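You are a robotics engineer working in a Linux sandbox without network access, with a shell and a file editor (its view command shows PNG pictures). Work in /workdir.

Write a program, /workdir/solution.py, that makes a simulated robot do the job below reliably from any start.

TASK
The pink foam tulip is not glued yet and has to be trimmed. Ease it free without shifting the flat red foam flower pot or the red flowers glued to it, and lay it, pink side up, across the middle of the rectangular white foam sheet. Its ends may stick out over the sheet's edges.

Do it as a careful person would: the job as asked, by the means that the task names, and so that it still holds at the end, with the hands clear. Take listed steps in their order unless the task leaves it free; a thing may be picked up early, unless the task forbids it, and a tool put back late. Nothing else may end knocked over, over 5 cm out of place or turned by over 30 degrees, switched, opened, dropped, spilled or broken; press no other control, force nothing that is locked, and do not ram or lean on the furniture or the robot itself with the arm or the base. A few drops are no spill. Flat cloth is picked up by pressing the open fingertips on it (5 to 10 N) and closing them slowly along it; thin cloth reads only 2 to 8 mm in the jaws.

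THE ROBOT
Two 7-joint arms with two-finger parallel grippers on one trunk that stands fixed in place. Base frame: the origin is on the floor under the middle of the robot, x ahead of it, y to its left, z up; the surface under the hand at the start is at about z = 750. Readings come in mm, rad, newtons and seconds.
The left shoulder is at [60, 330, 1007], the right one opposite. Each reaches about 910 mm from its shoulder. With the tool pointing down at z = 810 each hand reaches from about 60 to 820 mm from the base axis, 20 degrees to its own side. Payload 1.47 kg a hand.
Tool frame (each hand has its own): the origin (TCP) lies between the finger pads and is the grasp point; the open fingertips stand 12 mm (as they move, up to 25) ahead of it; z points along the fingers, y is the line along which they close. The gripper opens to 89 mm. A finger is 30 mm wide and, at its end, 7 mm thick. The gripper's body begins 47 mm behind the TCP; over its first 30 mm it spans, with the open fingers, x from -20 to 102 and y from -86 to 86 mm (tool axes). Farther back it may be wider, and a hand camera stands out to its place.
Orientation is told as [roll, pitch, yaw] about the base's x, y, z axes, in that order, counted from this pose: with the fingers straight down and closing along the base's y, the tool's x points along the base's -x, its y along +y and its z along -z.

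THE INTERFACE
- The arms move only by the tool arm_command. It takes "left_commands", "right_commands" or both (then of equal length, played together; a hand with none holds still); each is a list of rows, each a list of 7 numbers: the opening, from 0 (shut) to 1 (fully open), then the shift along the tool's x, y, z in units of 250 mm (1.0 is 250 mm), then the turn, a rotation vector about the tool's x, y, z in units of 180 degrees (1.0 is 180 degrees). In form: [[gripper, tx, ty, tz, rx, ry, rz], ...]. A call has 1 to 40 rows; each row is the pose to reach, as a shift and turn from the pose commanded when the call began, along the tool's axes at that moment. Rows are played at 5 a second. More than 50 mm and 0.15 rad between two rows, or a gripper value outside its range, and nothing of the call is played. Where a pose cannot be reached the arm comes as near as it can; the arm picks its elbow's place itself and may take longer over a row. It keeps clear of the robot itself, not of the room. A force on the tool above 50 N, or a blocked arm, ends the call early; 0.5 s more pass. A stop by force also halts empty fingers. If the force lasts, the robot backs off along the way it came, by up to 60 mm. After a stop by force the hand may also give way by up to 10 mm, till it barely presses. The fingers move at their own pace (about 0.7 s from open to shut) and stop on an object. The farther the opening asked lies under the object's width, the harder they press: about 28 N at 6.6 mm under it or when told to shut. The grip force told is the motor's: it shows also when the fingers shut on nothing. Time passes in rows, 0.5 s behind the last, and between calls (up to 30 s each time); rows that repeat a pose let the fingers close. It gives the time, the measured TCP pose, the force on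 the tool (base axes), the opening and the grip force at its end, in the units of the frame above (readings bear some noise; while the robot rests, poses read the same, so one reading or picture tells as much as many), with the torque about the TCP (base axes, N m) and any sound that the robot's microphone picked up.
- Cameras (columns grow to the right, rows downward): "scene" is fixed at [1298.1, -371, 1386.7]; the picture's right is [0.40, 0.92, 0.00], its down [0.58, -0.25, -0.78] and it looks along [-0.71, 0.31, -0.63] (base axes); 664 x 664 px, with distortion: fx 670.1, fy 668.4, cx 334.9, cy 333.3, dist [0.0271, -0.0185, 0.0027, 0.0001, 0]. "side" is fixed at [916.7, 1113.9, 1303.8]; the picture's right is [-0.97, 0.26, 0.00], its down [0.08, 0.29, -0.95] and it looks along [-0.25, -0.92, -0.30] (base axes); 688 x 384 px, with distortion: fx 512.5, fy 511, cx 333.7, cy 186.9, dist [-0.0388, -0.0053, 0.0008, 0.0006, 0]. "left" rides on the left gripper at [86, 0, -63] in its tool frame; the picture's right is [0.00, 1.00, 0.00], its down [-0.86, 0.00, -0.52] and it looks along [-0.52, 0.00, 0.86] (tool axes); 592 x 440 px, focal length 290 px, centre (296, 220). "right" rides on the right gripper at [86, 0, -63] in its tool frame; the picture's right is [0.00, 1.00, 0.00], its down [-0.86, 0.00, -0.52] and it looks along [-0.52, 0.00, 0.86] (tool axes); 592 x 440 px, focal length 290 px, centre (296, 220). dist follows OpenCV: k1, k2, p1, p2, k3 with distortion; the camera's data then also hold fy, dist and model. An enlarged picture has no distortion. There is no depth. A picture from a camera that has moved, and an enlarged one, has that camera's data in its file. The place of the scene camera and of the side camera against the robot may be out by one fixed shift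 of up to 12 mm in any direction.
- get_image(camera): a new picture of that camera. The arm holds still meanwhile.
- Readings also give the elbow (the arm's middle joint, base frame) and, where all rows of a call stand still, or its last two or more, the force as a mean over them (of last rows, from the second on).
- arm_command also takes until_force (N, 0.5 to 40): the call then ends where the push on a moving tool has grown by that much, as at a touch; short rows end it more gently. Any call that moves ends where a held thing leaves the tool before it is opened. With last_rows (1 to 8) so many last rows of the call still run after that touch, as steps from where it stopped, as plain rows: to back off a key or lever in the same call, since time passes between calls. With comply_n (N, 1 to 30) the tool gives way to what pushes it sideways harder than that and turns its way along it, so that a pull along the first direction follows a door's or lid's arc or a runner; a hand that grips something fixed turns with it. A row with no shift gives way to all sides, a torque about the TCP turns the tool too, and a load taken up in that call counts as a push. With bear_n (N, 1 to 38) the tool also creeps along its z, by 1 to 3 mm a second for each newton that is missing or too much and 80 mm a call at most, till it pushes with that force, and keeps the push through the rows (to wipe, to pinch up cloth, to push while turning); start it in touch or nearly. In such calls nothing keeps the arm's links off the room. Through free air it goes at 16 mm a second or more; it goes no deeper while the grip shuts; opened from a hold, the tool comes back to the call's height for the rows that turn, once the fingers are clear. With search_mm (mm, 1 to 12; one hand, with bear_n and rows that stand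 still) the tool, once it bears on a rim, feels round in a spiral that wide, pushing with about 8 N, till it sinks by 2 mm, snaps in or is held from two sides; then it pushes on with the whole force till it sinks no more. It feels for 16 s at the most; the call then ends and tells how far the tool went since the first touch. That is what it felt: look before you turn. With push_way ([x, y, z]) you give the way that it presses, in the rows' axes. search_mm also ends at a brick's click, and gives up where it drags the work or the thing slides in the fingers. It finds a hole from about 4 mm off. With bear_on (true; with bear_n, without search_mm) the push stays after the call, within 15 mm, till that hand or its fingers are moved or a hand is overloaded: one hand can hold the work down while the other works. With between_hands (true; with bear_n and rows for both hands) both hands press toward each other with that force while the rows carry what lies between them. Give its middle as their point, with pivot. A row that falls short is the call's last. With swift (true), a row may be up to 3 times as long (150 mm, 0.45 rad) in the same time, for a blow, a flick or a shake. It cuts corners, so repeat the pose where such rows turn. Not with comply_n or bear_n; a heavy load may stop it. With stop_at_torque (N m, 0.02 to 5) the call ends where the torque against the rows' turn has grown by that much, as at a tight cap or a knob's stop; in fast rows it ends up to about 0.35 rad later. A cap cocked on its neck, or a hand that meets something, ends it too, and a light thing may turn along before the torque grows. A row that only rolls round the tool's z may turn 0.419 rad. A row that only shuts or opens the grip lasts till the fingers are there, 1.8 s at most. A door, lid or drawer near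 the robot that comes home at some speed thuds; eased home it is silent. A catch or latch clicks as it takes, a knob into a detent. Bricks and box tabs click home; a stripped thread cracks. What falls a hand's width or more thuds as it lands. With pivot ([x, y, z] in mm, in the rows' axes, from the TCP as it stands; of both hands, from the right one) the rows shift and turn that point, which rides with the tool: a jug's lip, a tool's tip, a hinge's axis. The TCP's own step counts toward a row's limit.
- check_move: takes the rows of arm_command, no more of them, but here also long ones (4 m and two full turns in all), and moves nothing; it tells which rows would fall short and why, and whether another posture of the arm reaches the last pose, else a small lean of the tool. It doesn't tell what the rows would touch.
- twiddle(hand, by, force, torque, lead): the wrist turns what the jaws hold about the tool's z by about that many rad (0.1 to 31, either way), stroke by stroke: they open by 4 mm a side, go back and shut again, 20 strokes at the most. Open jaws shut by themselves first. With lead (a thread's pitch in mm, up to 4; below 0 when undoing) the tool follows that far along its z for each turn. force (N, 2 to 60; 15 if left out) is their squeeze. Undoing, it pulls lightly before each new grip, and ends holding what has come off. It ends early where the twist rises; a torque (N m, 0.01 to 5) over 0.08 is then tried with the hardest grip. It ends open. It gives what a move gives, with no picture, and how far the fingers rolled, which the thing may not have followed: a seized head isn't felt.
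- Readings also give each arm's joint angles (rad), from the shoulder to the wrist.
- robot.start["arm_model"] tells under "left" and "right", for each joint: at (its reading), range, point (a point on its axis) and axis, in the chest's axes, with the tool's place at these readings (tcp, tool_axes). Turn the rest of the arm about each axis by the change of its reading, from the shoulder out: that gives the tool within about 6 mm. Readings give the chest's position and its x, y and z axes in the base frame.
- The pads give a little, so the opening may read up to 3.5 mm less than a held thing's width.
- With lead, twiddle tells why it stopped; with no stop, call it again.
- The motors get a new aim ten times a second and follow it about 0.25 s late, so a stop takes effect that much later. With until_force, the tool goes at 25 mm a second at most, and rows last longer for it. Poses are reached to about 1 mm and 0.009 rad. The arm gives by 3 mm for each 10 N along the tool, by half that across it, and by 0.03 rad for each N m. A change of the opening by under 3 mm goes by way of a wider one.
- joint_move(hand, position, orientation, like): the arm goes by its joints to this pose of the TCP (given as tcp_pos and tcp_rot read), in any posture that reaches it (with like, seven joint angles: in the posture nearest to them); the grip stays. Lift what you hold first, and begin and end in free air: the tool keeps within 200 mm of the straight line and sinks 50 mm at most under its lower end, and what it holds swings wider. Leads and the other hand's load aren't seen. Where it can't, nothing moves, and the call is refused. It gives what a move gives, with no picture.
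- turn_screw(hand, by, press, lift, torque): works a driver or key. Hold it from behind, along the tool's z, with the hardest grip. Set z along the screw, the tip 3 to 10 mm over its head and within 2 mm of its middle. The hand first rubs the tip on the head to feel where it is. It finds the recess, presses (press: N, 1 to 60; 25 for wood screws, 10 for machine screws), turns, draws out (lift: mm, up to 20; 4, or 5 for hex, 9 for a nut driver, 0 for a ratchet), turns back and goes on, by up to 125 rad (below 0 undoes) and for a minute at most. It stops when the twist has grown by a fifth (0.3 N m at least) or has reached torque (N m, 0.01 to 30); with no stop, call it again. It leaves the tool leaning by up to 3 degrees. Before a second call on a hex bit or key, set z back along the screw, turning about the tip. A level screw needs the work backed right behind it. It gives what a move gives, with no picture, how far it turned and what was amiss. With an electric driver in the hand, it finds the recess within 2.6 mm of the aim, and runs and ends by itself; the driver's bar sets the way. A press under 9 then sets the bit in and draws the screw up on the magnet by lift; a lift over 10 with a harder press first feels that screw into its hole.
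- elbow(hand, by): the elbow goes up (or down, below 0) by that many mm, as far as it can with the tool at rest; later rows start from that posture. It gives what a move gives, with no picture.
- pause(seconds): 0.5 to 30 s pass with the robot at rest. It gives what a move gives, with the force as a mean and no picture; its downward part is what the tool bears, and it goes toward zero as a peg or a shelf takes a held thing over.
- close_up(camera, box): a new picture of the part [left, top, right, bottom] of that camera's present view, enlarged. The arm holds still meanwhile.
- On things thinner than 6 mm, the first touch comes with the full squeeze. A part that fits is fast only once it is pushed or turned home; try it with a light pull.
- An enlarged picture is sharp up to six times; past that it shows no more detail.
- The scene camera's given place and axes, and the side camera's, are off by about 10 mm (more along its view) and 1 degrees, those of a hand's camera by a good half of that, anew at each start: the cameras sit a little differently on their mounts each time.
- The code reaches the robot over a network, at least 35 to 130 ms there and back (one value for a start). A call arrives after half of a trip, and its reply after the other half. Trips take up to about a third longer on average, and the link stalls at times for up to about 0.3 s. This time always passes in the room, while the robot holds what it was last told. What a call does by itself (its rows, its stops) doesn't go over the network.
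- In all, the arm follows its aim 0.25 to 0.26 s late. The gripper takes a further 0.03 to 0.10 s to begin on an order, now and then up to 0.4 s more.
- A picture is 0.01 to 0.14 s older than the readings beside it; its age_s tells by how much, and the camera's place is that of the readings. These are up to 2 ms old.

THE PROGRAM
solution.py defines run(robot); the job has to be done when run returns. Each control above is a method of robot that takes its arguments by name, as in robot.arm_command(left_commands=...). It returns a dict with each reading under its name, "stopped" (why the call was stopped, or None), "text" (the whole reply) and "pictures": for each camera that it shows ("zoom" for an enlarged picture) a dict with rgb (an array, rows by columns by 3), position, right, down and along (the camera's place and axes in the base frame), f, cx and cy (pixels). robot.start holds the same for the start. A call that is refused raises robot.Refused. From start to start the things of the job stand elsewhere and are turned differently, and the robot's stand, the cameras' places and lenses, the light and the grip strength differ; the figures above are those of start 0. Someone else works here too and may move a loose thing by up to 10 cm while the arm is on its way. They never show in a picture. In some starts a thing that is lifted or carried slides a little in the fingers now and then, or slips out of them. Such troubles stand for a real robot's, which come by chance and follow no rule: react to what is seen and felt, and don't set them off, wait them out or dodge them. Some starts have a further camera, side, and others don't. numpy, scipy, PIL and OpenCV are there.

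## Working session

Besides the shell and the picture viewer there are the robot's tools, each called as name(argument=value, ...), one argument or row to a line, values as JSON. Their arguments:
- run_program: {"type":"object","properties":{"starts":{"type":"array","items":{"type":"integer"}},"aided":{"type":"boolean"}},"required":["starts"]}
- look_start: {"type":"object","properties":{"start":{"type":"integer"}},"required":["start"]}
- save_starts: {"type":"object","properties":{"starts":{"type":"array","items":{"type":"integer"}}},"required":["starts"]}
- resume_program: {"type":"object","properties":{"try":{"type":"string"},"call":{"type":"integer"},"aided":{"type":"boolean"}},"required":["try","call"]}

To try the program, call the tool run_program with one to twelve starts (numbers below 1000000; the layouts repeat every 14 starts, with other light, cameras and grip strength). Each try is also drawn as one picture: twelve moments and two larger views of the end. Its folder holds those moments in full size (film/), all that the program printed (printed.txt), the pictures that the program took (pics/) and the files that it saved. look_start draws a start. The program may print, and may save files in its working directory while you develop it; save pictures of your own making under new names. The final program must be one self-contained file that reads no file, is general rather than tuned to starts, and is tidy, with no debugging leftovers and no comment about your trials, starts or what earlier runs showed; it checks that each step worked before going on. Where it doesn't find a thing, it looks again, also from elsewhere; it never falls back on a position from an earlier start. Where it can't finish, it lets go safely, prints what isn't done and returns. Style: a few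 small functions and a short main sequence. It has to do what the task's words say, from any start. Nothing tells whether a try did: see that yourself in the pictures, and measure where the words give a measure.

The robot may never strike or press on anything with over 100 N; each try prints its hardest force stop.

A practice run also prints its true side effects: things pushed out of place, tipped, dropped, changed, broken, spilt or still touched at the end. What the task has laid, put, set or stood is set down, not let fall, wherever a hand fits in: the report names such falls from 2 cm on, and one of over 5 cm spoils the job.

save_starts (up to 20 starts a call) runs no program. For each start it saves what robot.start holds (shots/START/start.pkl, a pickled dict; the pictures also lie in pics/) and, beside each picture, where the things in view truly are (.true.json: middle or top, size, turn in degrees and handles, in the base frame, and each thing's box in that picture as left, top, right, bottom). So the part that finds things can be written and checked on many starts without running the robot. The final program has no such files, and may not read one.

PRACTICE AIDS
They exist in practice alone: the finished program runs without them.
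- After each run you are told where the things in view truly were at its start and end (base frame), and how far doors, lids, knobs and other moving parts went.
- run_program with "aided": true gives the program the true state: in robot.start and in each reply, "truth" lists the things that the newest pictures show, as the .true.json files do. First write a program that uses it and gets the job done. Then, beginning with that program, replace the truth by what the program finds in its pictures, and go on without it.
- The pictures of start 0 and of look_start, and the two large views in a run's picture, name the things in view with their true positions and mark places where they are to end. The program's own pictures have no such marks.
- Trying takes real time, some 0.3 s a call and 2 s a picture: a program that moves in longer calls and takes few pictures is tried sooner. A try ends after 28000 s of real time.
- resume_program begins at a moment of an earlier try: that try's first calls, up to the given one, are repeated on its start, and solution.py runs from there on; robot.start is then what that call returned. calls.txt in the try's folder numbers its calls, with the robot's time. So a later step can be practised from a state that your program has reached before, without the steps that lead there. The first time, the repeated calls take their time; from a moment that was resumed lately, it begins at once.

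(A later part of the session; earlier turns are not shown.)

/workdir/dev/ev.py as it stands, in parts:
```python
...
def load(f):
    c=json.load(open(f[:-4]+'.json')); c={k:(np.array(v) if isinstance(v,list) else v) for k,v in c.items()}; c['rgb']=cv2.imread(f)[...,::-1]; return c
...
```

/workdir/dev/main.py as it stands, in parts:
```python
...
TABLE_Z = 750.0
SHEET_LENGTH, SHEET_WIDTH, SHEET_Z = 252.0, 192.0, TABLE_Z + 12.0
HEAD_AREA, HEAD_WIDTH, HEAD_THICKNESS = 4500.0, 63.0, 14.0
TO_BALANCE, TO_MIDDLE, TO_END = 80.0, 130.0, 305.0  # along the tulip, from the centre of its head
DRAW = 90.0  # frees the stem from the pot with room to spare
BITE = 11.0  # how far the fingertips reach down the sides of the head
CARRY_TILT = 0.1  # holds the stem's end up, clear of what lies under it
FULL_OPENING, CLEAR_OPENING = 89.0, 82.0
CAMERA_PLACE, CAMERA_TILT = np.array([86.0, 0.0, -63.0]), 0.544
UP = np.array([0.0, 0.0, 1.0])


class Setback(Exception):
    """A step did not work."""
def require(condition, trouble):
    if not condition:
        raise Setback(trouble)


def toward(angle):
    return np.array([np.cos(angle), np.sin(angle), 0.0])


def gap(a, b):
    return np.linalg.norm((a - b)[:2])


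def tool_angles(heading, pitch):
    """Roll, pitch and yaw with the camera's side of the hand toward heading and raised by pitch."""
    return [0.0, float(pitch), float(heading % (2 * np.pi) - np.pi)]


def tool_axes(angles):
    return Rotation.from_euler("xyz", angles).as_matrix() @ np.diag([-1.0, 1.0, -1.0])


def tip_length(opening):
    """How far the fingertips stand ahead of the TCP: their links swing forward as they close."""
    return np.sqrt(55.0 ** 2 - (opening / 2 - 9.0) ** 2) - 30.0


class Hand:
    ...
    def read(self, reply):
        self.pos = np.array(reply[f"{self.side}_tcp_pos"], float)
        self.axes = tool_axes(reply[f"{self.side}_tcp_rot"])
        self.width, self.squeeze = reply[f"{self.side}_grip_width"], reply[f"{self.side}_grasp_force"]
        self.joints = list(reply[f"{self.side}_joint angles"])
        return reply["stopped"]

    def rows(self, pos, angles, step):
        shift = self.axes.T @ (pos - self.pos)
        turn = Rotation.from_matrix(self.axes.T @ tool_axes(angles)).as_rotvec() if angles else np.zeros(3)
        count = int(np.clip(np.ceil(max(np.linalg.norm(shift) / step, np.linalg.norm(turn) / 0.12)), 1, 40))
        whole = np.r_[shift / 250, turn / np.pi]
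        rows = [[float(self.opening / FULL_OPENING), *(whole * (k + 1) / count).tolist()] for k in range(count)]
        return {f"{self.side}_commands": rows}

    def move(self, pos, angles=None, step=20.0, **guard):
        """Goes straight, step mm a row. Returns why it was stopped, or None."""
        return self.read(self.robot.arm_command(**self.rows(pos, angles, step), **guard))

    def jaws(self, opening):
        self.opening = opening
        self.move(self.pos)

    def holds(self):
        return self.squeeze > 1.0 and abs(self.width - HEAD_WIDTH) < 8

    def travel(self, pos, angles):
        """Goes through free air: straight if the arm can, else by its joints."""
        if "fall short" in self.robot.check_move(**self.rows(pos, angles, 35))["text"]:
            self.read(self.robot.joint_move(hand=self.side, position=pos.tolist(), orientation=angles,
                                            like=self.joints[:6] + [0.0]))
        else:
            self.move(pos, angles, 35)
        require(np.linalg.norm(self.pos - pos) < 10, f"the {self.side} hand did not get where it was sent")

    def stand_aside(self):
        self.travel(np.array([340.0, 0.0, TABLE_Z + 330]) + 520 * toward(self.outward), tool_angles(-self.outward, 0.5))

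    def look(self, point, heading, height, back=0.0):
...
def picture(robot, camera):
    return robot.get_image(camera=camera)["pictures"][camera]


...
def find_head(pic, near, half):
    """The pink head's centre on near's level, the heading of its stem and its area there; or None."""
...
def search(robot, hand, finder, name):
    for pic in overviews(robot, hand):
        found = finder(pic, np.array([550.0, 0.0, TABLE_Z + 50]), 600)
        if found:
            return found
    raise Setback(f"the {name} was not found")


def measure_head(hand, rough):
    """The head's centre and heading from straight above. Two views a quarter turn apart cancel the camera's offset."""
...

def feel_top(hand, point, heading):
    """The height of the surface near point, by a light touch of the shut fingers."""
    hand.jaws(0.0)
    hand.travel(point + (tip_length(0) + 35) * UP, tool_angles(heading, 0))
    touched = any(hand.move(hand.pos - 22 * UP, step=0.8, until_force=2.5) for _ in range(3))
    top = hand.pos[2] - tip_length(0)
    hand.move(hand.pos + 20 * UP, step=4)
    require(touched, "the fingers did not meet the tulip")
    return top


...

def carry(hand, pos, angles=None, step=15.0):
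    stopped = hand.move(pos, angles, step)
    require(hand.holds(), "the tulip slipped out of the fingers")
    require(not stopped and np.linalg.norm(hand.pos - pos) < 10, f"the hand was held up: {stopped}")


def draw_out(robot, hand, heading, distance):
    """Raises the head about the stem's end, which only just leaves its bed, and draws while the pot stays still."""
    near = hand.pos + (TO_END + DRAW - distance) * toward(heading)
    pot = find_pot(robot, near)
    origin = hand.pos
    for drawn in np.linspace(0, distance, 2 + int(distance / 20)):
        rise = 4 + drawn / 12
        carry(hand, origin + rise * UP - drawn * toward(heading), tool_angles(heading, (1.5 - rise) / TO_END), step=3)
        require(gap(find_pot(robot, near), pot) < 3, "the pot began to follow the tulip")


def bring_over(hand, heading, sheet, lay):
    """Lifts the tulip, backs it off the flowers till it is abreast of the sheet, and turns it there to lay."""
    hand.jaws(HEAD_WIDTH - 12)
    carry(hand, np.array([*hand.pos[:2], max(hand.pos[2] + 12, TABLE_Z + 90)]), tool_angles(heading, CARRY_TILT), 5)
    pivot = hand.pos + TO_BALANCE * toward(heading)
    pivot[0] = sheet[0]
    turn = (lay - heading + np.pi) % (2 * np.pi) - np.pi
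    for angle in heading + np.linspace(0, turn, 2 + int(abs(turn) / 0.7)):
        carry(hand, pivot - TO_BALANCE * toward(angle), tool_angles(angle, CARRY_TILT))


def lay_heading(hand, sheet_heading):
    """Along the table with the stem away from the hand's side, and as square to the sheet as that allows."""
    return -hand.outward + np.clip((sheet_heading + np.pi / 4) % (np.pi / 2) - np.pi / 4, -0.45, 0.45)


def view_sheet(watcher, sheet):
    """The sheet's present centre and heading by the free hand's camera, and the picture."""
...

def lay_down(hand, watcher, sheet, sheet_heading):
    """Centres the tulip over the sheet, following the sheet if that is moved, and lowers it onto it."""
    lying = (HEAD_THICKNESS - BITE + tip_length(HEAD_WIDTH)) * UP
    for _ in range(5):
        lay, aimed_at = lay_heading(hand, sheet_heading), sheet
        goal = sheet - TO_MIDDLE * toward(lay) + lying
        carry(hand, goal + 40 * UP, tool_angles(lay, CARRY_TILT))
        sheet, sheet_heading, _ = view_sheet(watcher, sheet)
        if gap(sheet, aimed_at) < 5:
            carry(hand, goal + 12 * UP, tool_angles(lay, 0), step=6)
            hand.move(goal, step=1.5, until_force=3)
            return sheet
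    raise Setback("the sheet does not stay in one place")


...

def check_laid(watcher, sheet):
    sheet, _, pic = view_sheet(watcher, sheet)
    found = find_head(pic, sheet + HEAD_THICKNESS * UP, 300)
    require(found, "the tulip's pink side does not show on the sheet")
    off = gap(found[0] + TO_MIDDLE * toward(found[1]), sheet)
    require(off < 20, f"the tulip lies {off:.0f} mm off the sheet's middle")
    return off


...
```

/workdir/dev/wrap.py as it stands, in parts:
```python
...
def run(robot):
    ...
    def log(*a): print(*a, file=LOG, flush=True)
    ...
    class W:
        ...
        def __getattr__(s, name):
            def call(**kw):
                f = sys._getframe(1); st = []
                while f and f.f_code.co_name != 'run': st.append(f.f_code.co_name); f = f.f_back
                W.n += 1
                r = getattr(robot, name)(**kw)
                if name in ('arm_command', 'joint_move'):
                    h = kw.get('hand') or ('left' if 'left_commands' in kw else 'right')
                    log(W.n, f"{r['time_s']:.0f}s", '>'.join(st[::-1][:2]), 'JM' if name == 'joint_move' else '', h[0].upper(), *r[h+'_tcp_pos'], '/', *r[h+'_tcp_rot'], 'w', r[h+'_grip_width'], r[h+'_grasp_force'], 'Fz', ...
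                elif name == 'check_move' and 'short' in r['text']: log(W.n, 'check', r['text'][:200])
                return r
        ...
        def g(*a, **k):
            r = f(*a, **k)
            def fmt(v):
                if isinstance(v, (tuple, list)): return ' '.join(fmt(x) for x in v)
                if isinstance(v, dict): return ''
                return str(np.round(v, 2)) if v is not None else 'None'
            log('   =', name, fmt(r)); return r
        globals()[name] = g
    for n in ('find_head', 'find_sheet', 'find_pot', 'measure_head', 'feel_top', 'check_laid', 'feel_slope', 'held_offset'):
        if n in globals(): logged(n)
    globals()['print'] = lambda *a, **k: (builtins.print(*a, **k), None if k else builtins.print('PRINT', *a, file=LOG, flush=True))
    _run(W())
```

```bash
cd /workdir && grep -n -B6 -A6 PRINT runs/009_start6/log.txt | cut -c1-200 | head -40; echo; grep -n -B5 -A4 PRINT runs/009_start19/log.txt | cut -c1-200 | head -40
```

```text
22-25 39s grip_head>jaws  R 644.3 -39.7 822.9 / -0.002 -0.002 3.035 w 62.9 6.0 Fz -0.2  |lip 772 -44 807 y90 t0 |pot 961 -84 801 y90 t0 |eet 375 -47 757 y-57 t0 
23-   = find_pot [946.15 -82.97 822.9 ]
24-27 40s draw_out>carry  R 643.6 -39.9 826.8 / 0.002 -0.009 3.035 w 63.1 6.0 Fz -0.4  |lip 771 -45 810 y90 t0 |pot 961 -83 801 y90 t0 |eet 375 -47 757 y-57 t0 
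25-   = find_pot [945.97 -82.83 822.9 ]
26-29 42s draw_out>carry  R 625.1 -37.8 829.1 / 0.0 -0.009 3.041 w 63.1 5.7 Fz -0.6  |lip 752 -42 812 y90 t1 |pot 960 -81 801 y90 t0 |eet 375 -47 757 y-57 t0 
27-   = find_pot [944.68 -80.27 822.9 ]
28:PRINT Setback: the pot began to follow the tulip.
29-31 43s let_go>jaws  R 625.1 -37.6 828.8 / 0.0 -0.009 3.042 w 66.6 0.0 Fz 0.0  |lip 754 -42 807 y91 t0 |pot 960 -81 801 y90 t0 |eet 375 -47 757 y-57 t0 
30-32 44s let_go>jaws  R 625.1 -37.6 828.8 / 0.0 -0.009 3.042 w 82.0 0.1 Fz -0.2  |lip 754 -42 807 y91 t0 |pot 960 -81 801 y90 t0 |eet 375 -47 757 y-57 t0 
31-33 46s let_go>move  R 626.0 -37.7 937.8 / 0.0 -0.009 3.041 w 82.0 0.0 Fz 0.2  |lip 754 -42 807 y91 t0 |pot 960 -81 801 y90 t0 |eet 375 -47 757 y-57 t0 
32-34 46s let_go>jaws  R 625.9 -37.6 937.7 / 0.0 -0.009 3.041 w 89.0 0.0 Fz -0.1  |lip 754 -42 807 y91 t0 |pot 960 -81 801 y90 t0 |eet 375 -47 757 y-57 t0 
33-36 47s stand_aside>travel  L 339.5 519.7 1080.9 / 0.0 0.501 1.569 w 88.8 0.0 Fz -0.4  |lip 754 -42 807 y91 t0 |pot 960 -81 801 y90 t0 |eet 375 -47 757 y-57 t0 
34-   = find_head [605.38 -27.01 800.  ] -0.31 6180.0
--
84-91 120s let_go>jaws  R 434.5 -167.3 938.6 / -0.005 0.0 -1.119 w 88.5 0.0 Fz -0.6  |lip 369 -56 770 y-148 t0 |pot 960 -81 801 y90 t0 |eet 375 -47 757 y-57 t0 
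85-92 122s move  R 435.2 -287.2 980.5 / -0.005 0.0 -1.12 w 88.5 0.0 Fz 0.7  |lip 369 -56 770 y-148 t0 |pot 960 -81 801 y90 t0 |eet 375 -47 757 y-57 t0 
86-94 124s g>check_laid  L 378.3 103.4 1017.9 / -0.002 0.719 1.578 w 88.8 0.0 Fz -0.1  |lip 369 -56 770 y-148 t0 |pot 960 -81 801 y90 t0 |eet 375 -47 757 y-57 t0 
87-   = find_sheet [378.2 -48.8 762. ] 0.56
88-   = find_head [ 438.7  -171.52  776.  ] 2.04 4738.0
89-   = check_laid 6.95
90:PRINT Done: the tulip lies pink side up, 7 mm from the sheet's middle.

38-41 58s bring_over>carry  R 298.9 -83.2 846.4 / 0.002 0.1 3.044 w 61.7 20.1 Fz 0.2  |lip 428 -87 843 y90 t6 |pot 961 -134 801 y90 t0 |eet 364 189 756 y1 t0 
39-42 60s bring_over>carry  R 305.7 -126.3 848.1 / 0.0 0.101 -2.683 w 61.7 20.4 Fz -0.4  |lip 417 -61 845 y122 t6 |pot 961 -134 801 y90 t0 |eet 364 189 756 y1 t0 
40-43 62s bring_over>carry  R 336.4 -157.7 848.0 / 0.005 0.099 -2.126 w 61.7 19.8 Fz 0.1  |lip 397 -43 845 y154 t6 |pot 961 -134 801 y90 t0 |eet 364 189 756 y1 t0 
41-44 63s bring_over>carry  R 378.5 -170.8 849.3 / -0.005 0.101 -1.569 w 61.7 19.5 Fz -0.3  |lip 369 -42 846 y-174 t6 |pot 961 -134 801 y90 t0 |eet 364 189 756 y1 t0 
42-45 66s lay_down>carry  R 377.0 5.4 830.0 / -0.004 0.105 -1.569 w 50.5 0.0 Fz 0.4  |lip 366 72 770 y-173 t4 |pot 961 -134 801 y90 t0 |eet 364 189 756 y1 t0 STOP stopped in row 14 (right hand): the h
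43:PRINT Setback: the tulip slipped out of the fingers.
44-46 68s let_go>jaws  R 377.5 5.1 830.6 / -0.004 0.103 -1.569 w 81.4 0.0 Fz -0.4  |lip 366 72 770 y-173 t4 |pot 961 -134 801 y90 t0 |eet 364 189 756 y1 t0 
45-47 69s let_go>move  R 376.8 5.5 942.6 / -0.002 0.105 -1.569 w 81.4 0.2 Fz 0.4  |lip 366 72 770 y-173 t4 |pot 961 -134 801 y90 t0 |eet 364 189 756 y1 t0 
46-48 70s let_go>jaws  R 377.3 5.1 942.4 / -0.002 0.105 -1.569 w 88.5 0.1 Fz -0.5  |lip 366 72 770 y-173 t4 |pot 961 -134 801 y90 t0 |eet 364 189 756 y1 t0 
47-50 71s stand_aside>travel  L 339.8 519.4 1079.9 / -0.002 0.499 1.567 w 88.6 0.1 Fz 0.4  |lip 366 72 770 y-173 t4 |pot 961 -134 801 y90 t0 |eet 364 189 756 y1 t0 
--
85-92 131s move  R 368.8 -66.9 980.9 / -0.005 0.004 -1.571 w 88.7 0.0 Fz 0.0  |lip 358 182 769 y-173 t0 |pot 961 -134 801 y90 t0 |eet 364 190 756 y1 t0 
86-94 132s g>check_laid  L 367.2 336.7 1017.9 / 0.003 0.716 1.573 w 88.6 0.1 Fz -1.2  |lip 358 182 769 y-173 t0 |pot 961 -134 801 y90 t0 |eet 364 190 756 y1 t0 
87-   = find_sheet [369.2 183.2 762. ] 1.57
88-   = find_head [372.85  46.34 776.  ] 1.65 4909.0
89-   = check_laid 9.48
90:PRINT Done: the tulip lies pink side up, 9 mm from the sheet's middle.
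```

```bash
cd /workdir && cat dev/main.py > solution.py && cat >> solution.py <<'EOF'


def run(robot):
    print(robot.start["text"])
    class H(Hand):
        def __init__(self, robot, side):
            self.robot, self.side = robot, side
            self.outward = np.pi / 2 if side == "left" else -np.pi / 2
            self.opening = 51.0 if side == "right" else 89
            self.read(R)
    R = robot.pause(seconds=0.5)
    print(R["text"])
    h = H(robot, "right"); w = H(robot, "left")
    goal = np.array([304.3, 88.3, 798.0])
    print(robot.check_move(**h.rows(goal, [0, 0, -1.848], 6))["text"])
    r = robot.arm_command(**h.rows(goal, [0, 0, -1.848], 6)); h.read(r)
    print(r["text"])
    robot.get_image(camera="scene")
    w.stand_aside()
    print(robot.check_move(**h.rows(goal, [0, 0, -1.848], 6))["text"])
    r = robot.arm_command(**h.rows(goal, [0, 0, -1.848], 6)); h.read(r)
    print(r["text"])
EOF
```

```text
(no output)
```

resume_program(
  try="009_start11",
  call=52,
  aided=true,
)

```text
start 11: the program ran to its end; ended at 78 s after 8 calls; force stops 0; side effects: pink flower is still touched; picture: runs/010_start11/film.png
truly, at the start (base frame, mm): foam tulip middle [771.0, -45.0, 807.0], turned 90.0 degrees; small foam sheet middle [340.0, 212.0, 756.0], turned -15.0 degrees; foam flower pot middle [961.0, -83.0, 801.0], turned 90.0 degrees; foam offcut middle [629.0, 301.0, 819.0], turned 96.0 degrees; foam offcut middle [654.0, 279.0, 810.0], turned 144.0 degrees; foam offcut middle [642.0, 367.0, 786.0], turned 65.0 degrees; foam bar middle [681.0, 378.0, 795.0], turned 29.0 degrees; foam flower middle [759.0, -95.0, 791.0], turned 90.0 degrees; foam offcut middle [728.0, 307.0, 828.0], turned 121.0 degrees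; foam scrap middle [689.0, 357.0, 793.0], turned 102.0 degrees; foam flower middle [756.0, -17.0, 791.0], turned 90.0 degrees; foam offcut middle [672.0, 179.0, 823.0], turned 94.0 degrees; foam offcut middle [628.0, 183.0, 789.0], turned 3.0 degrees; foam flower middle [761.0, -173.0, 791.0], turned 90.0 degrees; foam offcut middle [730.0, 288.0, 806.0], turned 101.0 degrees; foam offcut middle [681.0, 172.0, 806.0], turned 67.0 degrees
truly, at the end (base frame, mm): foam tulip middle [331.0, 214.0, 778.0], turned 170.0 degrees; small foam sheet middle [340.0, 212.0, 756.0], turned -15.0 degrees; foam flower pot middle [961.0, -83.0, 801.0], turned 90.0 degrees; foam offcut middle [628.0, 183.0, 789.0], turned 3.0 degrees; foam offcut middle [672.0, 179.0, 823.0], turned 94.0 degrees; foam offcut middle [681.0, 172.0, 806.0], turned 67.0 degrees; foam offcut middle [629.0, 301.0, 819.0], turned 96.0 degrees; foam offcut middle [654.0, 279.0, 810.0], turned 144.0 degrees; foam flower middle [756.0, -16.0, 791.0], turned 90.0 degrees; foam flower middle [785.0, 35.0, 791.0], turned 90.0 degrees; foam flower middle [759.0, -95.0, 791.0], turned 90.0 degrees; foam sheet offcut middle [624.0, 532.0, 766.0], turned 102.0 degrees; foam offcut middle [642.0, 367.0, 786.0], turned 65.0 degrees; foam leaf middle [747.0, 117.0, 785.0], turned 126.0 degrees
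left_grasp_force: 0.1
left_joint angles: [0.745, 1.412, -2.215, 2.203, 0.948, 2.679, 3.033]
left_elbow: [295.6, 168.6, 1084.5]
right_tcp_pos: [304.0, 88.8, 826.0]
right_tcp_rot: [0.003, 0.099, -1.848]
right_wrist_force: [0.5, -1.0, 0.5]
right_mean force: [-0.16, -0.21, -0.09]
right_moment: [-0.03, 0.0, 0.0]
right_grip_width: 62.2
right_grasp_force: 18.5
right_joint angles: [2.009, 0.37, -0.983, 2.238, 0.541, 0.663, -0.646]
right_elbow: [42.8, -191.1, 1270.4]
chest position: [0.2, 0.1, 1007.1]
chest axes: [[1.0, 0.0, 0.0], [0.0, 1.0, 0.0], [0.0, 0.0, 1.0]]
right hand would fall short: row 2, 3, 4, 5 (row 2: the arm would meet the other arm; short by 5.0 mm and 0.017 rad; no clear posture reaches the last pose from here; it does with the tool turned by [0.07, 0.244, 0.0] rad about the base axes)
time_s: 74.6
left_tcp_pos: [339.3, 366.7, 1017.4]
left_tcp_rot: [0.002, 0.717, 1.573]
left_wrist_force: [-0.1, -0.4, -0.2]
left_moment: [0.0, -0.02, 0.02]
left_grip_width: 88.7
left_grasp_force: 0.0
left_joint angles: [0.745, 1.412, -2.215, 2.203, 0.948, 2.679, 3.033]
left_elbow: [295.6, 168.6, 1084.5]
right_tcp_pos: [304.9, 88.9, 820.3]
right_tcp_rot: [0.002, 0.079, -1.848]
right_wrist_force: [0.6, -0.9, -0.1]
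right_moment: [-0.04, 0.01, 0.01]
right_grip_width: 62.2
right_grasp_force: 18.0
right_joint angles: [1.983, 0.398, -0.962, 2.217, 0.553, 0.686, -0.653]
right_elbow: [44.3, -182.1, 1264.2]
right hand out of reach, approached as far as the arm can: row 2 (row 2: the arm would meet the other arm; short by 5.0 mm and 0.017 rad)
right joints allow a turn about the tool's z of: [4.014, -2.618]
chest position: [0.2, 0.1, 1007.1]
chest axes: [[1.0, 0.0, 0.0], [0.0, 1.0, 0.0], [0.0, 0.0, 1.0]]
every row is in reach
time_s: 78.0
left_tcp_pos: [337.1, 520.7, 1077.2]
left_tcp_rot: [-0.009, 0.501, 1.569]
left_wrist_force: [-0.8, 0.1, -0.7]
left_moment: [-0.04, 0.02, -0.01]
left_grip_width: 88.7
left_grasp_force: 0.1
left_joint angles: [0.307, 1.26, -2.218, 1.787, 0.937, 2.583, 2.899]
left_elbow: [329.2, 287.6, 1126.5]
right_tcp_pos: [304.7, 88.8, 799.1]
right_tcp_rot: [-0.004, -0.002, -1.848]
right_wrist_force: [0.7, 0.4, 0.3]
right_moment: [0.02, 0.0, -0.01]
right_grip_width: 62.2
right_grasp_force: 18.5
right_joint angles: [1.913, 0.49, -0.901, 2.147, 0.569, 0.763, -0.653]
right_elbow: [43.0, -157.1, 1248.6]
right joints allow a turn about the tool's z of: [4.014, -2.618]
chest position: [0.2, 0.1, 1007.1]
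chest axes: [[1.0, 0.0, 0.0], [0.0, 1.0, 0.0], [0.0, 0.0, 1.0]]
```

```bash
cd /workdir && python3 - <<'EOF'
import pickle
for s in range(14):
    d=pickle.load(open(f'shots/{s}/start.pkl','rb'))
    print(s,'L',d['left_tcp_pos'],d['left_joint angles'],d['left_elbow'])
    print('   R',d['right_tcp_pos'],d['right_joint angles'],d['right_elbow'], list(d['pictures']))
print(d['arm_model']['left']['range'],d['arm_model']['right']['range'])
print(d['arm_model']['left'])
EOF
```

```text
0 L [432.7, 164.4, 1024.3] [0.689, -0.244, -0.244, 2.124, -0.061, 1.255, -2.669] [49.8, 353.5, 1302.5]
   R [397.3, -237.4, 1062.7] [1.321, -0.681, -0.756, 2.164, -0.449, 1.515, -2.426] [58.1, -489.9, 1262.8] ['scene', 'right', 'left', 'side']
1 L [442.6, 134.7, 1015.4] [0.819, -0.169, -0.323, 2.075, -0.058, 1.229, -2.623] [72.0, 343.9, 1304.8]
   R [351.7, -172.0, 1094.1] [1.066, -0.55, -0.412, 2.133, -0.211, 1.522, -2.421] [23.2, -439.7, 1282.5] ['scene', 'right', 'left', 'side']
2 L [410.4, 213.7, 1091.2] [0.646, -0.38, -0.258, 2.047, -0.096, 1.464, -2.726] [16.5, 376.2, 1296.0]
   R [425.7, -181.9, 1001.5] [1.428, -0.469, -0.89, 2.208, -0.379, 1.264, -2.429] [88.1, -438.2, 1286.0] ['scene', 'right', 'left', 'side']
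3 L [374.0, 115.8, 1081.2] [0.89, -0.344, -0.239, 2.047, -0.08, 1.429, -2.466] [40.8, 374.9, 1298.6]
   R [355.0, -165.3, 1098.5] [1.066, -0.524, -0.407, 2.105, -0.199, 1.525, -2.423] [27.7, -433.2, 1286.4] ['scene', 'right', 'left', 'side']
4 L [437.5, 150.9, 1016.0] [0.695, -0.206, -0.23, 2.112, -0.049, 1.23, -2.656] [60.4, 346.3, 1304.2]
   R [369.8, -128.4, 1074.2] [1.072, -0.407, -0.396, 2.098, -0.155, 1.424, -2.416] [42.1, -402.6, 1297.5] ['scene', 'right', 'left', 'side']
5 L [389.9, 249.0, 1061.8] [0.833, -0.539, -0.45, 2.211, -0.227, 1.429, -2.67] [2.6, 429.1, 1282.3]
   R [465.3, -649.9, 1045.8] [-0.618, 0.127, -0.054, 1.662, 0.007, 1.353, 2.468] [129.7, -382.9, 1293.0] ['scene', 'right', 'left', 'side']
6 L [367.2, 136.2, 1099.1] [1.065, -0.421, -0.387, 2.037, -0.155, 1.499, -2.423] [40.0, 407.2, 1292.6]
   R [393.3, -243.8, 1043.0] [1.307, -0.717, -0.77, 2.234, -0.478, 1.478, -2.416] [54.8, -494.9, 1251.5] ['scene', 'right', 'left', 'side']
7 L [449.5, 110.7, 1016.9] [0.475, -0.103, 0.037, 2.011, 0.003, 1.234, -2.63] [79.1, 318.8, 1304.5]
   R [403.0, -227.4, 1083.8] [1.358, -0.637, -0.759, 2.08, -0.422, 1.555, -2.429] [66.2, -480.1, 1264.9] ['scene', 'right', 'left', 'side']
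8 L [449.9, 108.8, 997.8] [0.511, -0.089, 0.005, 2.051, 0.0, 1.18, -2.625] [82.4, 317.1, 1305.7]
   R [372.0, -275.6, 1085.6] [1.086, -0.724, -0.606, 2.182, -0.387, 1.587, -2.541] [12.0, -487.5, 1253.0] ['scene', 'right', 'left', 'side']
9 L [405.8, 222.6, 1096.9] [1.236, -0.546, -0.684, 2.035, -0.333, 1.548, -2.505] [52.6, 451.5, 1279.3]
   R [427.8, -176.7, 1046.7] [1.15, -0.354, -0.642, 2.089, -0.215, 1.346, -2.555] [63.7, -401.1, 1295.4] ['scene', 'right', 'left', 'side']
10 L [421.9, 190.1, 1082.5] [1.267, -0.433, -0.712, 2.012, -0.279, 1.47, -2.51] [66.3, 424.1, 1289.4]
   R [372.1, -121.9, 1091.4] [1.0, -0.37, -0.332, 2.03, -0.119, 1.464, -2.438] [42.4, -393.5, 1296.8] ['scene', 'right', 'left', 'side']
11 L [495.9, 347.8, 1058.7] [1.232, 1.133, -2.091, 1.843, 0.977, 1.895, 2.311] [189.8, 105.4, 1153.2]
   R [455.4, -82.8, 1021.3] [0.463, -0.04, 0.094, 1.93, 0.003, 1.251, -2.587] [92.0, -307.8, 1302.6] ['scene', 'right', 'left', 'side']
12 L [435.9, 155.5, 1014.2] [0.86, -0.229, -0.387, 2.128, -0.091, 1.229, -2.628] [61.6, 358.0, 1303.3]
   R [572.8, -267.2, 994.0] [2.084, -0.808, -1.51, 1.738, -0.81, 1.499, -2.466] [208.8, -486.6, 1212.0] ['scene', 'right', 'left', 'side']
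13 L [385.7, 255.7, 1053.1] [0.817, -0.562, -0.452, 2.25, -0.237, 1.412, -2.676] [-2.4, 431.7, 1281.3]
   R [481.0, -628.7, 1024.1] [-0.229, 0.14, -0.419, 1.721, 0.059, 1.293, 2.482] [141.6, -369.1, 1288.5] ['scene', 'right', 'left', 'side']
[[-3.05433, 3.05433], [-2.02458, 2.05949], [-3.05433, 3.05433], [-0.05236, 3.15905], [-3.05433, 3.05433], [-1.65806, 3.10669], [-3.05433, 3.05433]] [[-3.05433, 3.05433], [-2.02458, 2.05949], [-3.05433, 3.05433], [-0.05236, 3.15905], [-3.05433, 3.05433], [-1.65806, 3.10669], [-3.05433, 3.05433]]
{'at': [0.81716, -0.56252, -0.45239, 2.2506, -0.23806, 1.41197, -2.67559], 'range': [[-3.05433, 3.05433], [-2.02458, 2.05949], [-3.05433, 3.05433], [-0.05236, 3.15905], [-3.05433, 3.05433], [-1.65806, 3.10669], [-3.05433, 3.05433]], 'point': [[60.0, 330.0, 0.0], [60.0, 330.0, 0.0], [-46.9, 444.0, 247.8], [-2.9, 430.5, 273.0], [318.2, 289.7, 293.0], [318.2, 289.7, 293.0], [386.0, 255.6, 196.0]], 'axis': [[0.0, 0.0, -1.0], [0.7293, 0.6842, 0.0], [0.3649, -0.389, -0.8459], [0.4029, 0.8851, -0.2332], [-0.8822, 0.4434, 0.1587], [0.449, 0.8935, -0.0004], [0.0007, 0.0001, 1.0]], 'slides': [False, False, False, False, False, False, False], 'tcp': [385.9, 255.5, 46.2], 'tool_axes': [[-1.0, -0.0003, 0.0007], [-0.0003, 1.0, -0.0001], [-0.0007, -0.0001, -1.0]]}
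```

View /workdir/runs/009_start11/film/07_168s.png

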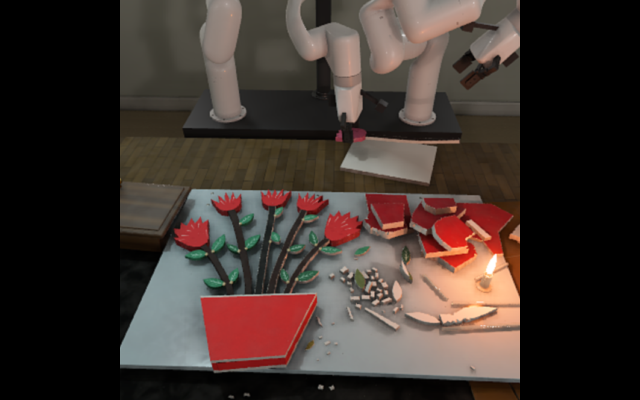

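```bash
cd /workdir && python3 - <<'EOF'
import glob,re,numpy as np
for d in sorted(glob.glob('runs/00[89]_start*'),key=lambda d:int(d.split('start')[1])):
    L=open(d+'/log.txt').read().splitlines()
    i=next(k for k,l in enumerate(L) if 'find_pot' in l)
    wf=lambda l:re.search(r' w (\S+) (\S+)',l).groups()
    dr=[l for l in L if 'draw_out>' in l][:6]
    P=np.array([re.search(r'\[(.*?)\]',l).group(1).split() for l in L if 'find_pot' in l],float)[:7]
    T=np.array(re.search(r'\|pot (\S+) (\S+)',L[0]).groups(),float)
    print(d[5:],wf(L[i-2]),wf(L[i-1]),[wf(l)[1] for l in dr],'potmove',np.round(np.linalg.norm((P-P[0])[1:,:2],axis=1),1),'poterr',np.round(P[0,:2]-T))
EOF
sed -n 1,27p runs/009_start6/log.txt | cut -c1-150 | tail -18
```

```text
009_start1 ('62.7', '10.8') ('63.5', '4.9') ['4.6', '4.8', '4.7', '5.1', '5.1', '4.3'] potmove [0.2 0.1 0.2 0.2 0.2 0.2] poterr [-20. -14.]
009_start3 ('63.3', '7.8') ('63.3', '7.4') ['7.7', '6.7', '7.0', '7.4', '7.4', '6.6'] potmove [0.  0.  0.  0.  0.1 0. ] poterr [-4. 17.]
009_start4 ('63.2', '7.3') ('63.8', '4.7') ['4.1', '4.3', '3.6', '4.3', '3.6', '4.3'] potmove [0.1 0.1 0.  0.  0.1 0. ] poterr [10. -2.]
009_start6 ('62.9', '10.6') ('62.9', '6.0') ['6.0', '5.7', '4.4', '5.2', '5.1', '5.4'] potmove [0.2 3.1 3.3 3.3 3.3 3.3] poterr [-15.   0.]
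009_start7 ('63.2', '9.6') ('63.5', '2.6') ['2.3', '3.0', '2.5', '2.8', '3.0', '2.8'] potmove [0. 0. 0. 0. 0. 0.] poterr [13.  8.]
008_start8 ('62.5', '8.2') ('63.4', '4.5') ['4.1', '3.8', '4.5', '4.7', '3.8'] potmove [0. 0. 0. 0.] poterr [ -4. -16.]
009_start9 ('62.8', '9.9') ('63.6', '4.0') ['3.9', '3.8', '3.6', '3.8', '3.9', '4.2'] potmove [0.1 0.1 0.1 0.1 0.1 0.1] poterr [-7. -8.]
009_start10 ('63.1', '8.4') ('63.6', '4.0') ['3.7', '3.9', '3.3', '3.9', '3.3', '3.6'] potmove [0.4 0.4 0.4 0.4 0.3 0.4] poterr [-10. -23.]
009_start11 ('63.2', '5.4') ('63.6', '2.9') ['3.2', '2.6', '2.9', '2.5', '2.1', '2.5'] potmove [0.1 0.1 0.1 0.1 0.1 0.1] poterr [-4.  8.]
008_start12 ('62.9', '10.2') ('63.1', '4.9') ['4.5', '4.6', '4.5', '4.3', '4.8'] potmove [0.  0.  0.1 1.6] poterr [ 11. -14.]
008_start13 ('62.6', '7.9') ('63.3', '4.2') ['4.1', '4.1', '3.9', '4.4', '4.2'] potmove [0. 0. 0. 0.] poterr [13. 12.]
009_start14 ('63.3', '7.2') ('63.6', '4.0') ['3.2', '3.2', '3.3', '3.1', '3.5', '3.6'] potmove [0.1 0.1 0.1 0.1 0.1 0.1] poterr [-1. -6.]
009_start16 ('62.9', '8.3') ('63.8', '4.7') ['3.9', '4.5', '3.8', '4.5', '3.9', '3.7'] potmove [0. 0. 0. 0. 0. 0.] poterr [9. 9.]
009_start19 ('62.9', '8.5') ('63.9', '4.3') ['3.6', '3.6', '3.8', '3.9', '4.7', '4.0'] potmove [0.2 0.2 0.2 0.2 0.2 0.2] poterr [-5. 10.]
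009_start20 ('63.4', '5.5') ('63.8', '2.5') ['3.1', '3.1', '2.8', '2.9', '2.7', '3.5'] potmove [0. 0. 0. 0. 0. 0.] poterr [ 0. -6.]
   = measure_head [642.97 -40.56 817.58] -0.1
14 14s grip_head>g  R 597.8 -30.2 919.4 / 0.0 0.548 2.847 w 0.0 22.7 Fz -0.7  |lip 771 -45 807 y90 t0 |pot 961 -83 801 y90 t0 |eet 375 -47 757 y-57 t0
16 16s grip_head>g  R 641.6 -38.8 877.8 / 0.005 0.0 3.044 w 0.0 23.2 Fz -0.2  |lip 771 -45 807 y90 t0 |pot 961 -83 801 y90 t0 |eet 375 -47 757 y-57 t0
17 22s grip_head>g  R 643.6 -39.8 854.1 / 0.003 0.0 3.04 w 0.0 22.5 Fz 0.0  |lip 771 -45 807 y90 t0 |pot 961 -83 801 y90 t0 |eet 375 -47 757 y-57 t0 
18 27s grip_head>g  R 644.0 -38.1 838.4 / 0.003 0.0 3.04 w 0.0 21.9 Fz 0.4  |lip 771 -45 807 y90 t0 |pot 961 -84 801 y90 t0 |eet 375 -47 757 y-57 t0 S
19 29s grip_head>g  R 642.8 -39.5 859.4 / 0.003 0.0 3.04 w 0.0 22.6 Fz -0.5  |lip 771 -45 807 y90 t0 |pot 961 -84 801 y90 t0 |eet 375 -47 757 y-57 t0 
   = feel_top 814.14
20 30s grip_head>jaws  R 642.8 -39.5 859.3 / 0.003 0.0 3.04 w 81.5 0.1 Fz -0.4  |lip 771 -45 807 y90 t0 |pot 961 -84 801 y90 t0 |eet 375 -47 757 y-57 
21 35s grip_head>move  R 643.5 -39.2 816.7 / 0.003 0.0 3.04 w 81.5 0.0 Fz 0.2  |lip 771 -45 807 y90 t0 |pot 961 -84 801 y90 t0 |eet 375 -47 757 y-57 t
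22 36s grip_head>move  R 644.3 -39.3 822.9 / 0.003 0.0 3.04 w 81.5 0.1 Fz 0.1  |lip 771 -45 807 y90 t0 |pot 961 -84 801 y90 t0 |eet 375 -47 757 y-57 t
23 37s grip_head>jaws  R 644.3 -39.7 822.7 / -0.004 -0.002 3.035 w 65.6 0.0 Fz -0.8  |lip 772 -45 807 y90 t0 |pot 961 -84 801 y90 t0 |eet 375 -47 757 
24 38s grip_head>jaws  R 644.4 -39.7 822.9 / -0.002 -0.002 3.035 w 62.9 10.6 Fz -0.7  |lip 772 -44 807 y90 t1 |pot 961 -84 801 y90 t0 |eet 375 -47 757
25 39s grip_head>jaws  R 644.3 -39.7 822.9 / -0.002 -0.002 3.035 w 62.9 6.0 Fz -0.2  |lip 772 -44 807 y90 t0 |pot 961 -84 801 y90 t0 |eet 375 -47 757 
   = find_pot [946.15 -82.97 822.9 ]
27 40s draw_out>carry  R 643.6 -39.9 826.8 / 0.002 -0.009 3.035 w 63.1 6.0 Fz -0.4  |lip 771 -45 810 y90 t0 |pot 961 -83 801 y90 t0 |eet 375 -47 757 y
   = find_pot [945.97 -82.83 822.9 ]
29 42s draw_out>carry  R 625.1 -37.8 829.1 / 0.0 -0.009 3.041 w 63.1 5.7 Fz -0.6  |lip 752 -42 812 y90 t1 |pot 960 -81 801 y90 t0 |eet 375 -47 757 y-5
   = find_pot [944.68 -80.27 822.9 ]
```

```bash
cd /workdir && cp dev/main.py dev/main_009.py && python3 - <<'EOF'
s=open('dev/main.py').read()
def rep(a,b):
    global s
    assert s.count(a)==1,a
    s=s.replace(a,b)
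rep('''UP = np.array([0.0, 0.0, 1.0])
''','''ELBOW_UP = [0.5, 0.0, 0.0, 2.0, 0.0, 1.3, 0.0]  # joint angles that keep the arms out of each other's way
UP = np.array([0.0, 0.0, 1.0])
''')
rep('''        self.joints = list(reply[f"{self.side}_joint angles"])
''','')
rep('''    def travel(self, pos, angles):
        """Goes through free air: straight if the arm can, else by its joints."""
        if "fall short" in self.robot.check_move(**self.rows(pos, angles, 35))["text"]:
            self.read(self.robot.joint_move(hand=self.side, position=pos.tolist(), orientation=angles,
                                            like=self.joints[:6] + [0.0]))
        else:
''','''    def travel(self, pos, angles, straight=True):
        """Goes through free air: straight if the arm can, else by its joints."""
        if not straight or "fall short" in self.robot.check_move(**self.rows(pos, angles, 35))["text"]:
            self.read(self.robot.joint_move(hand=self.side, position=pos.tolist(), orientation=angles, like=ELBOW_UP))
        else:
''')
rep('''        self.travel(np.array([340.0, 0.0, TABLE_Z + 330]) + 520 * toward(self.outward), tool_angles(-self.outward, 0.5))
''','''        place = np.array([340.0, 0.0, TABLE_Z + 330]) + 520 * toward(self.outward)
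        self.travel(place, tool_angles(-self.outward, 0.5), straight=False)
''')
a=s.index('def feel_top'); b=s.index('def carry')
s=s[:a]+'''def feel_surface(hand, point, angles):
    """Moves point, along the tool's z, onto the surface that the shut fingers find there by a light touch."""
    down = tool_axes(angles)[:, 2]
    hand.jaws(0.0)
    hand.travel(point - (tip_length(0) + 35) * down, angles)
    touched = any(hand.move(hand.pos + 22 * down, step=0.8, until_force=2.5) for _ in range(3))
    depth = (hand.pos - point) @ down + tip_length(0)
    hand.move(hand.pos - 20 * down, step=4)
    require(touched, "the fingers did not meet the tulip")
    return point + depth * down


def feel_slope(hand, head, heading):
    """How steeply a tulip that has fallen, perhaps across an edge, rises toward its stem."""
    low, high = (feel_surface(hand, head + off * toward(heading), tool_angles(heading, 0)) for off in (-22, 18))
    return np.arctan2(high[2] - low[2], gap(high, low))


def grip_head(hand, head, heading, slope):
    """Takes the head by its sides, so lightly that the stem cannot press on anything."""
    angles = tool_angles(heading, slope)
    top, down = feel_surface(hand, head, angles), tool_axes(angles)[:, 2]
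    hand.jaws(CLEAR_OPENING)
    found = find_head(picture(hand.robot, hand.side), top, 100)
    require(found and gap(found[0], top) < 20, "the tulip is not under the hand")
    beside = top + (BITE - tip_length(CLEAR_OPENING)) * down
    blocked = hand.move(beside, angles, step=2, until_force=3)
    require(hand.pos[2] - beside[2] < BITE / 2, "the fingers found no room beside the head")
    hand.move(hand.pos - (tip_length(HEAD_WIDTH) - tip_length(CLEAR_OPENING) + 1.5 * bool(blocked)) * down, step=3)
    hand.jaws(HEAD_WIDTH + 3)
    hand.jaws(HEAD_WIDTH - 3)
    require(hand.holds(), "the fingers closed on nothing")
    hand.jaws(hand.width - 1.0)


'''+s[b:]
rep('2 + int(distance / 20)','2 + int(distance / 12)')
rep('pot) < 3,','pot) < 4,')
rep('max(hand.pos[2] + 12, TABLE_Z + 90)','max(hand.pos[2] + 20, TABLE_Z + 95)')
a=s.index('def lay_down'); b=s.index('def check_laid')
s=s[:a]+'''def centre_over(hand, watcher, sheet, sheet_heading):
    """Brings the tulip level and just above the sheet's middle, following the sheet if that is moved."""
    for _ in range(5):
        lay, aimed_at = lay_heading(hand, sheet_heading), sheet
        goal = sheet - TO_MIDDLE * toward(lay) + HELD_HEIGHT * UP
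        carry(hand, goal + 40 * UP, tool_angles(lay, CARRY_TILT))
        sheet, sheet_heading, _ = view_sheet(watcher, sheet)
        if gap(sheet, aimed_at) < 5:
            carry(hand, goal + 12 * UP, tool_angles(lay, 0), step=6)
            return sheet
    raise Setback("the sheet does not stay in one place")


def set_down(hand, floor):
    """Lowers what is held till it rests, on floor at the lowest; then opens gently and rises clear."""
    if hand.holds():
        hand.move(np.array([*hand.pos[:2], floor + HELD_HEIGHT]), step=1.5, until_force=3)
        hand.jaws(hand.width + 4)
    hand.jaws(CLEAR_OPENING)
    hand.move(np.array([*hand.pos[:2], max(hand.pos[2], TABLE_Z + 230)]))
    hand.jaws(FULL_OPENING)


'''+s[b:]
rep('''CARRY_TILT = 0.1''','''HELD_HEIGHT = 23.0  # of the TCP over the underside of the held head
CARRY_TILT = 0.1''')
rep('off < 20','off < 25')
a=s.index('def run')
s=s[:a]+'''def run(robot):
    hand, watcher, potted_at = Hand(robot, "right"), Hand(robot, "left"), None
    for _ in range(6):
        try:
            hand.stand_aside()
            watcher.stand_aside()
            head = search(robot, hand, find_head, "pink tulip")[0]
            sheet, sheet_heading = search(robot, hand, find_sheet, "white sheet")
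            if potted_at is None and gap(head, watcher.shoulder) + 60 < gap(head, hand.shoulder):
                hand.stand_aside()
                hand, watcher = watcher, hand
            head, heading = measure_head(hand, head)
            to_draw = DRAW if potted_at is None else DRAW - gap(head, potted_at)
            grip_head(hand, head, heading, 0.0 if to_draw > 0 else feel_slope(hand, head, heading))
            potted_at = head if potted_at is None else potted_at
            if to_draw > 0:
                draw_out(robot, hand, heading, to_draw)
            bring_over(hand, heading, sheet, lay_heading(hand, sheet_heading))
            sheet = centre_over(hand, watcher, sheet, sheet_heading)
            set_down(hand, SHEET_Z)
            hand.stand_aside()
            print(f"Done: the tulip lies pink side up, {check_laid(watcher, sheet):.0f} mm from the sheet's middle.")
            return
        except (Setback, robot.Refused) as trouble:
            print(f"Setback: {trouble}.")
            set_down(hand, TABLE_Z)
    print("Not done: the tulip does not lie across the middle of the sheet.")
'''
open('dev/main.py','w').write(s)
w=open('dev/wrap.py').read()
w=w.replace("'feel_top'","'feel_surface'").replace("'Fz', r[h+'_wrist_force'][2],","'Fz', r[h+'_wrist_force'][2], *(['E', *[int(v) for v in r[h+'_elbow']], 'j7', r[h+'_joint angles'][6]] if name == 'joint_move' else []),")
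w=w.replace("if r['stopped'] else '')","if r['stopped'] else '', *[l[:200] for l in r['text'].splitlines() if 'out of reach' in l])")
open('dev/wrap.py','w').write(w)
EOF
cat > dev/drop.py <<'EOF'

# ---- practice-only: exercise the recovery by letting go once on the way ----
_carry = carry
DROPPED = []
def carry(hand, pos, angles=None, step=15.0):
    if not DROPPED and hand.pos[0] - pos[0] > 150:
        DROPPED.append(1)
        back = [15, 45, 75, 110, 150, 200][int(hand.robot.start['left_tcp_pos'][0] * 10) % 6]
        _carry(hand, hand.pos - [back, 0, 0], angles)
        print('test drop after', back)
        hand.jaws(75)
        raise Setback('test drop')
    _carry(hand, pos, angles, step)
EOF
python3 - <<'EOF'
import pickle
for s in range(20):
    d=pickle.load(open(f'/workdir/shots/{s}/start.pkl','rb'))
    print(s,[15, 45, 75, 110, 150, 200][int(d['left_tcp_pos'][0]*10)%6],end=' | ')
EOF
cat dev/main.py dev/drop.py dev/wrap.py > solution.py; python3 -m py_compile solution.py
```

```text
0 45 | 1 150 | 2 15 | 3 75 | 4 45 | 5 200 | 6 15 | 7 45 | 8 200 | 9 75 | 10 45 | 11 110 | 12 110 | 13 200 | 14 110 | 15 15 | 16 45 | 17 150 | 18 45 | 19 75 | 
```

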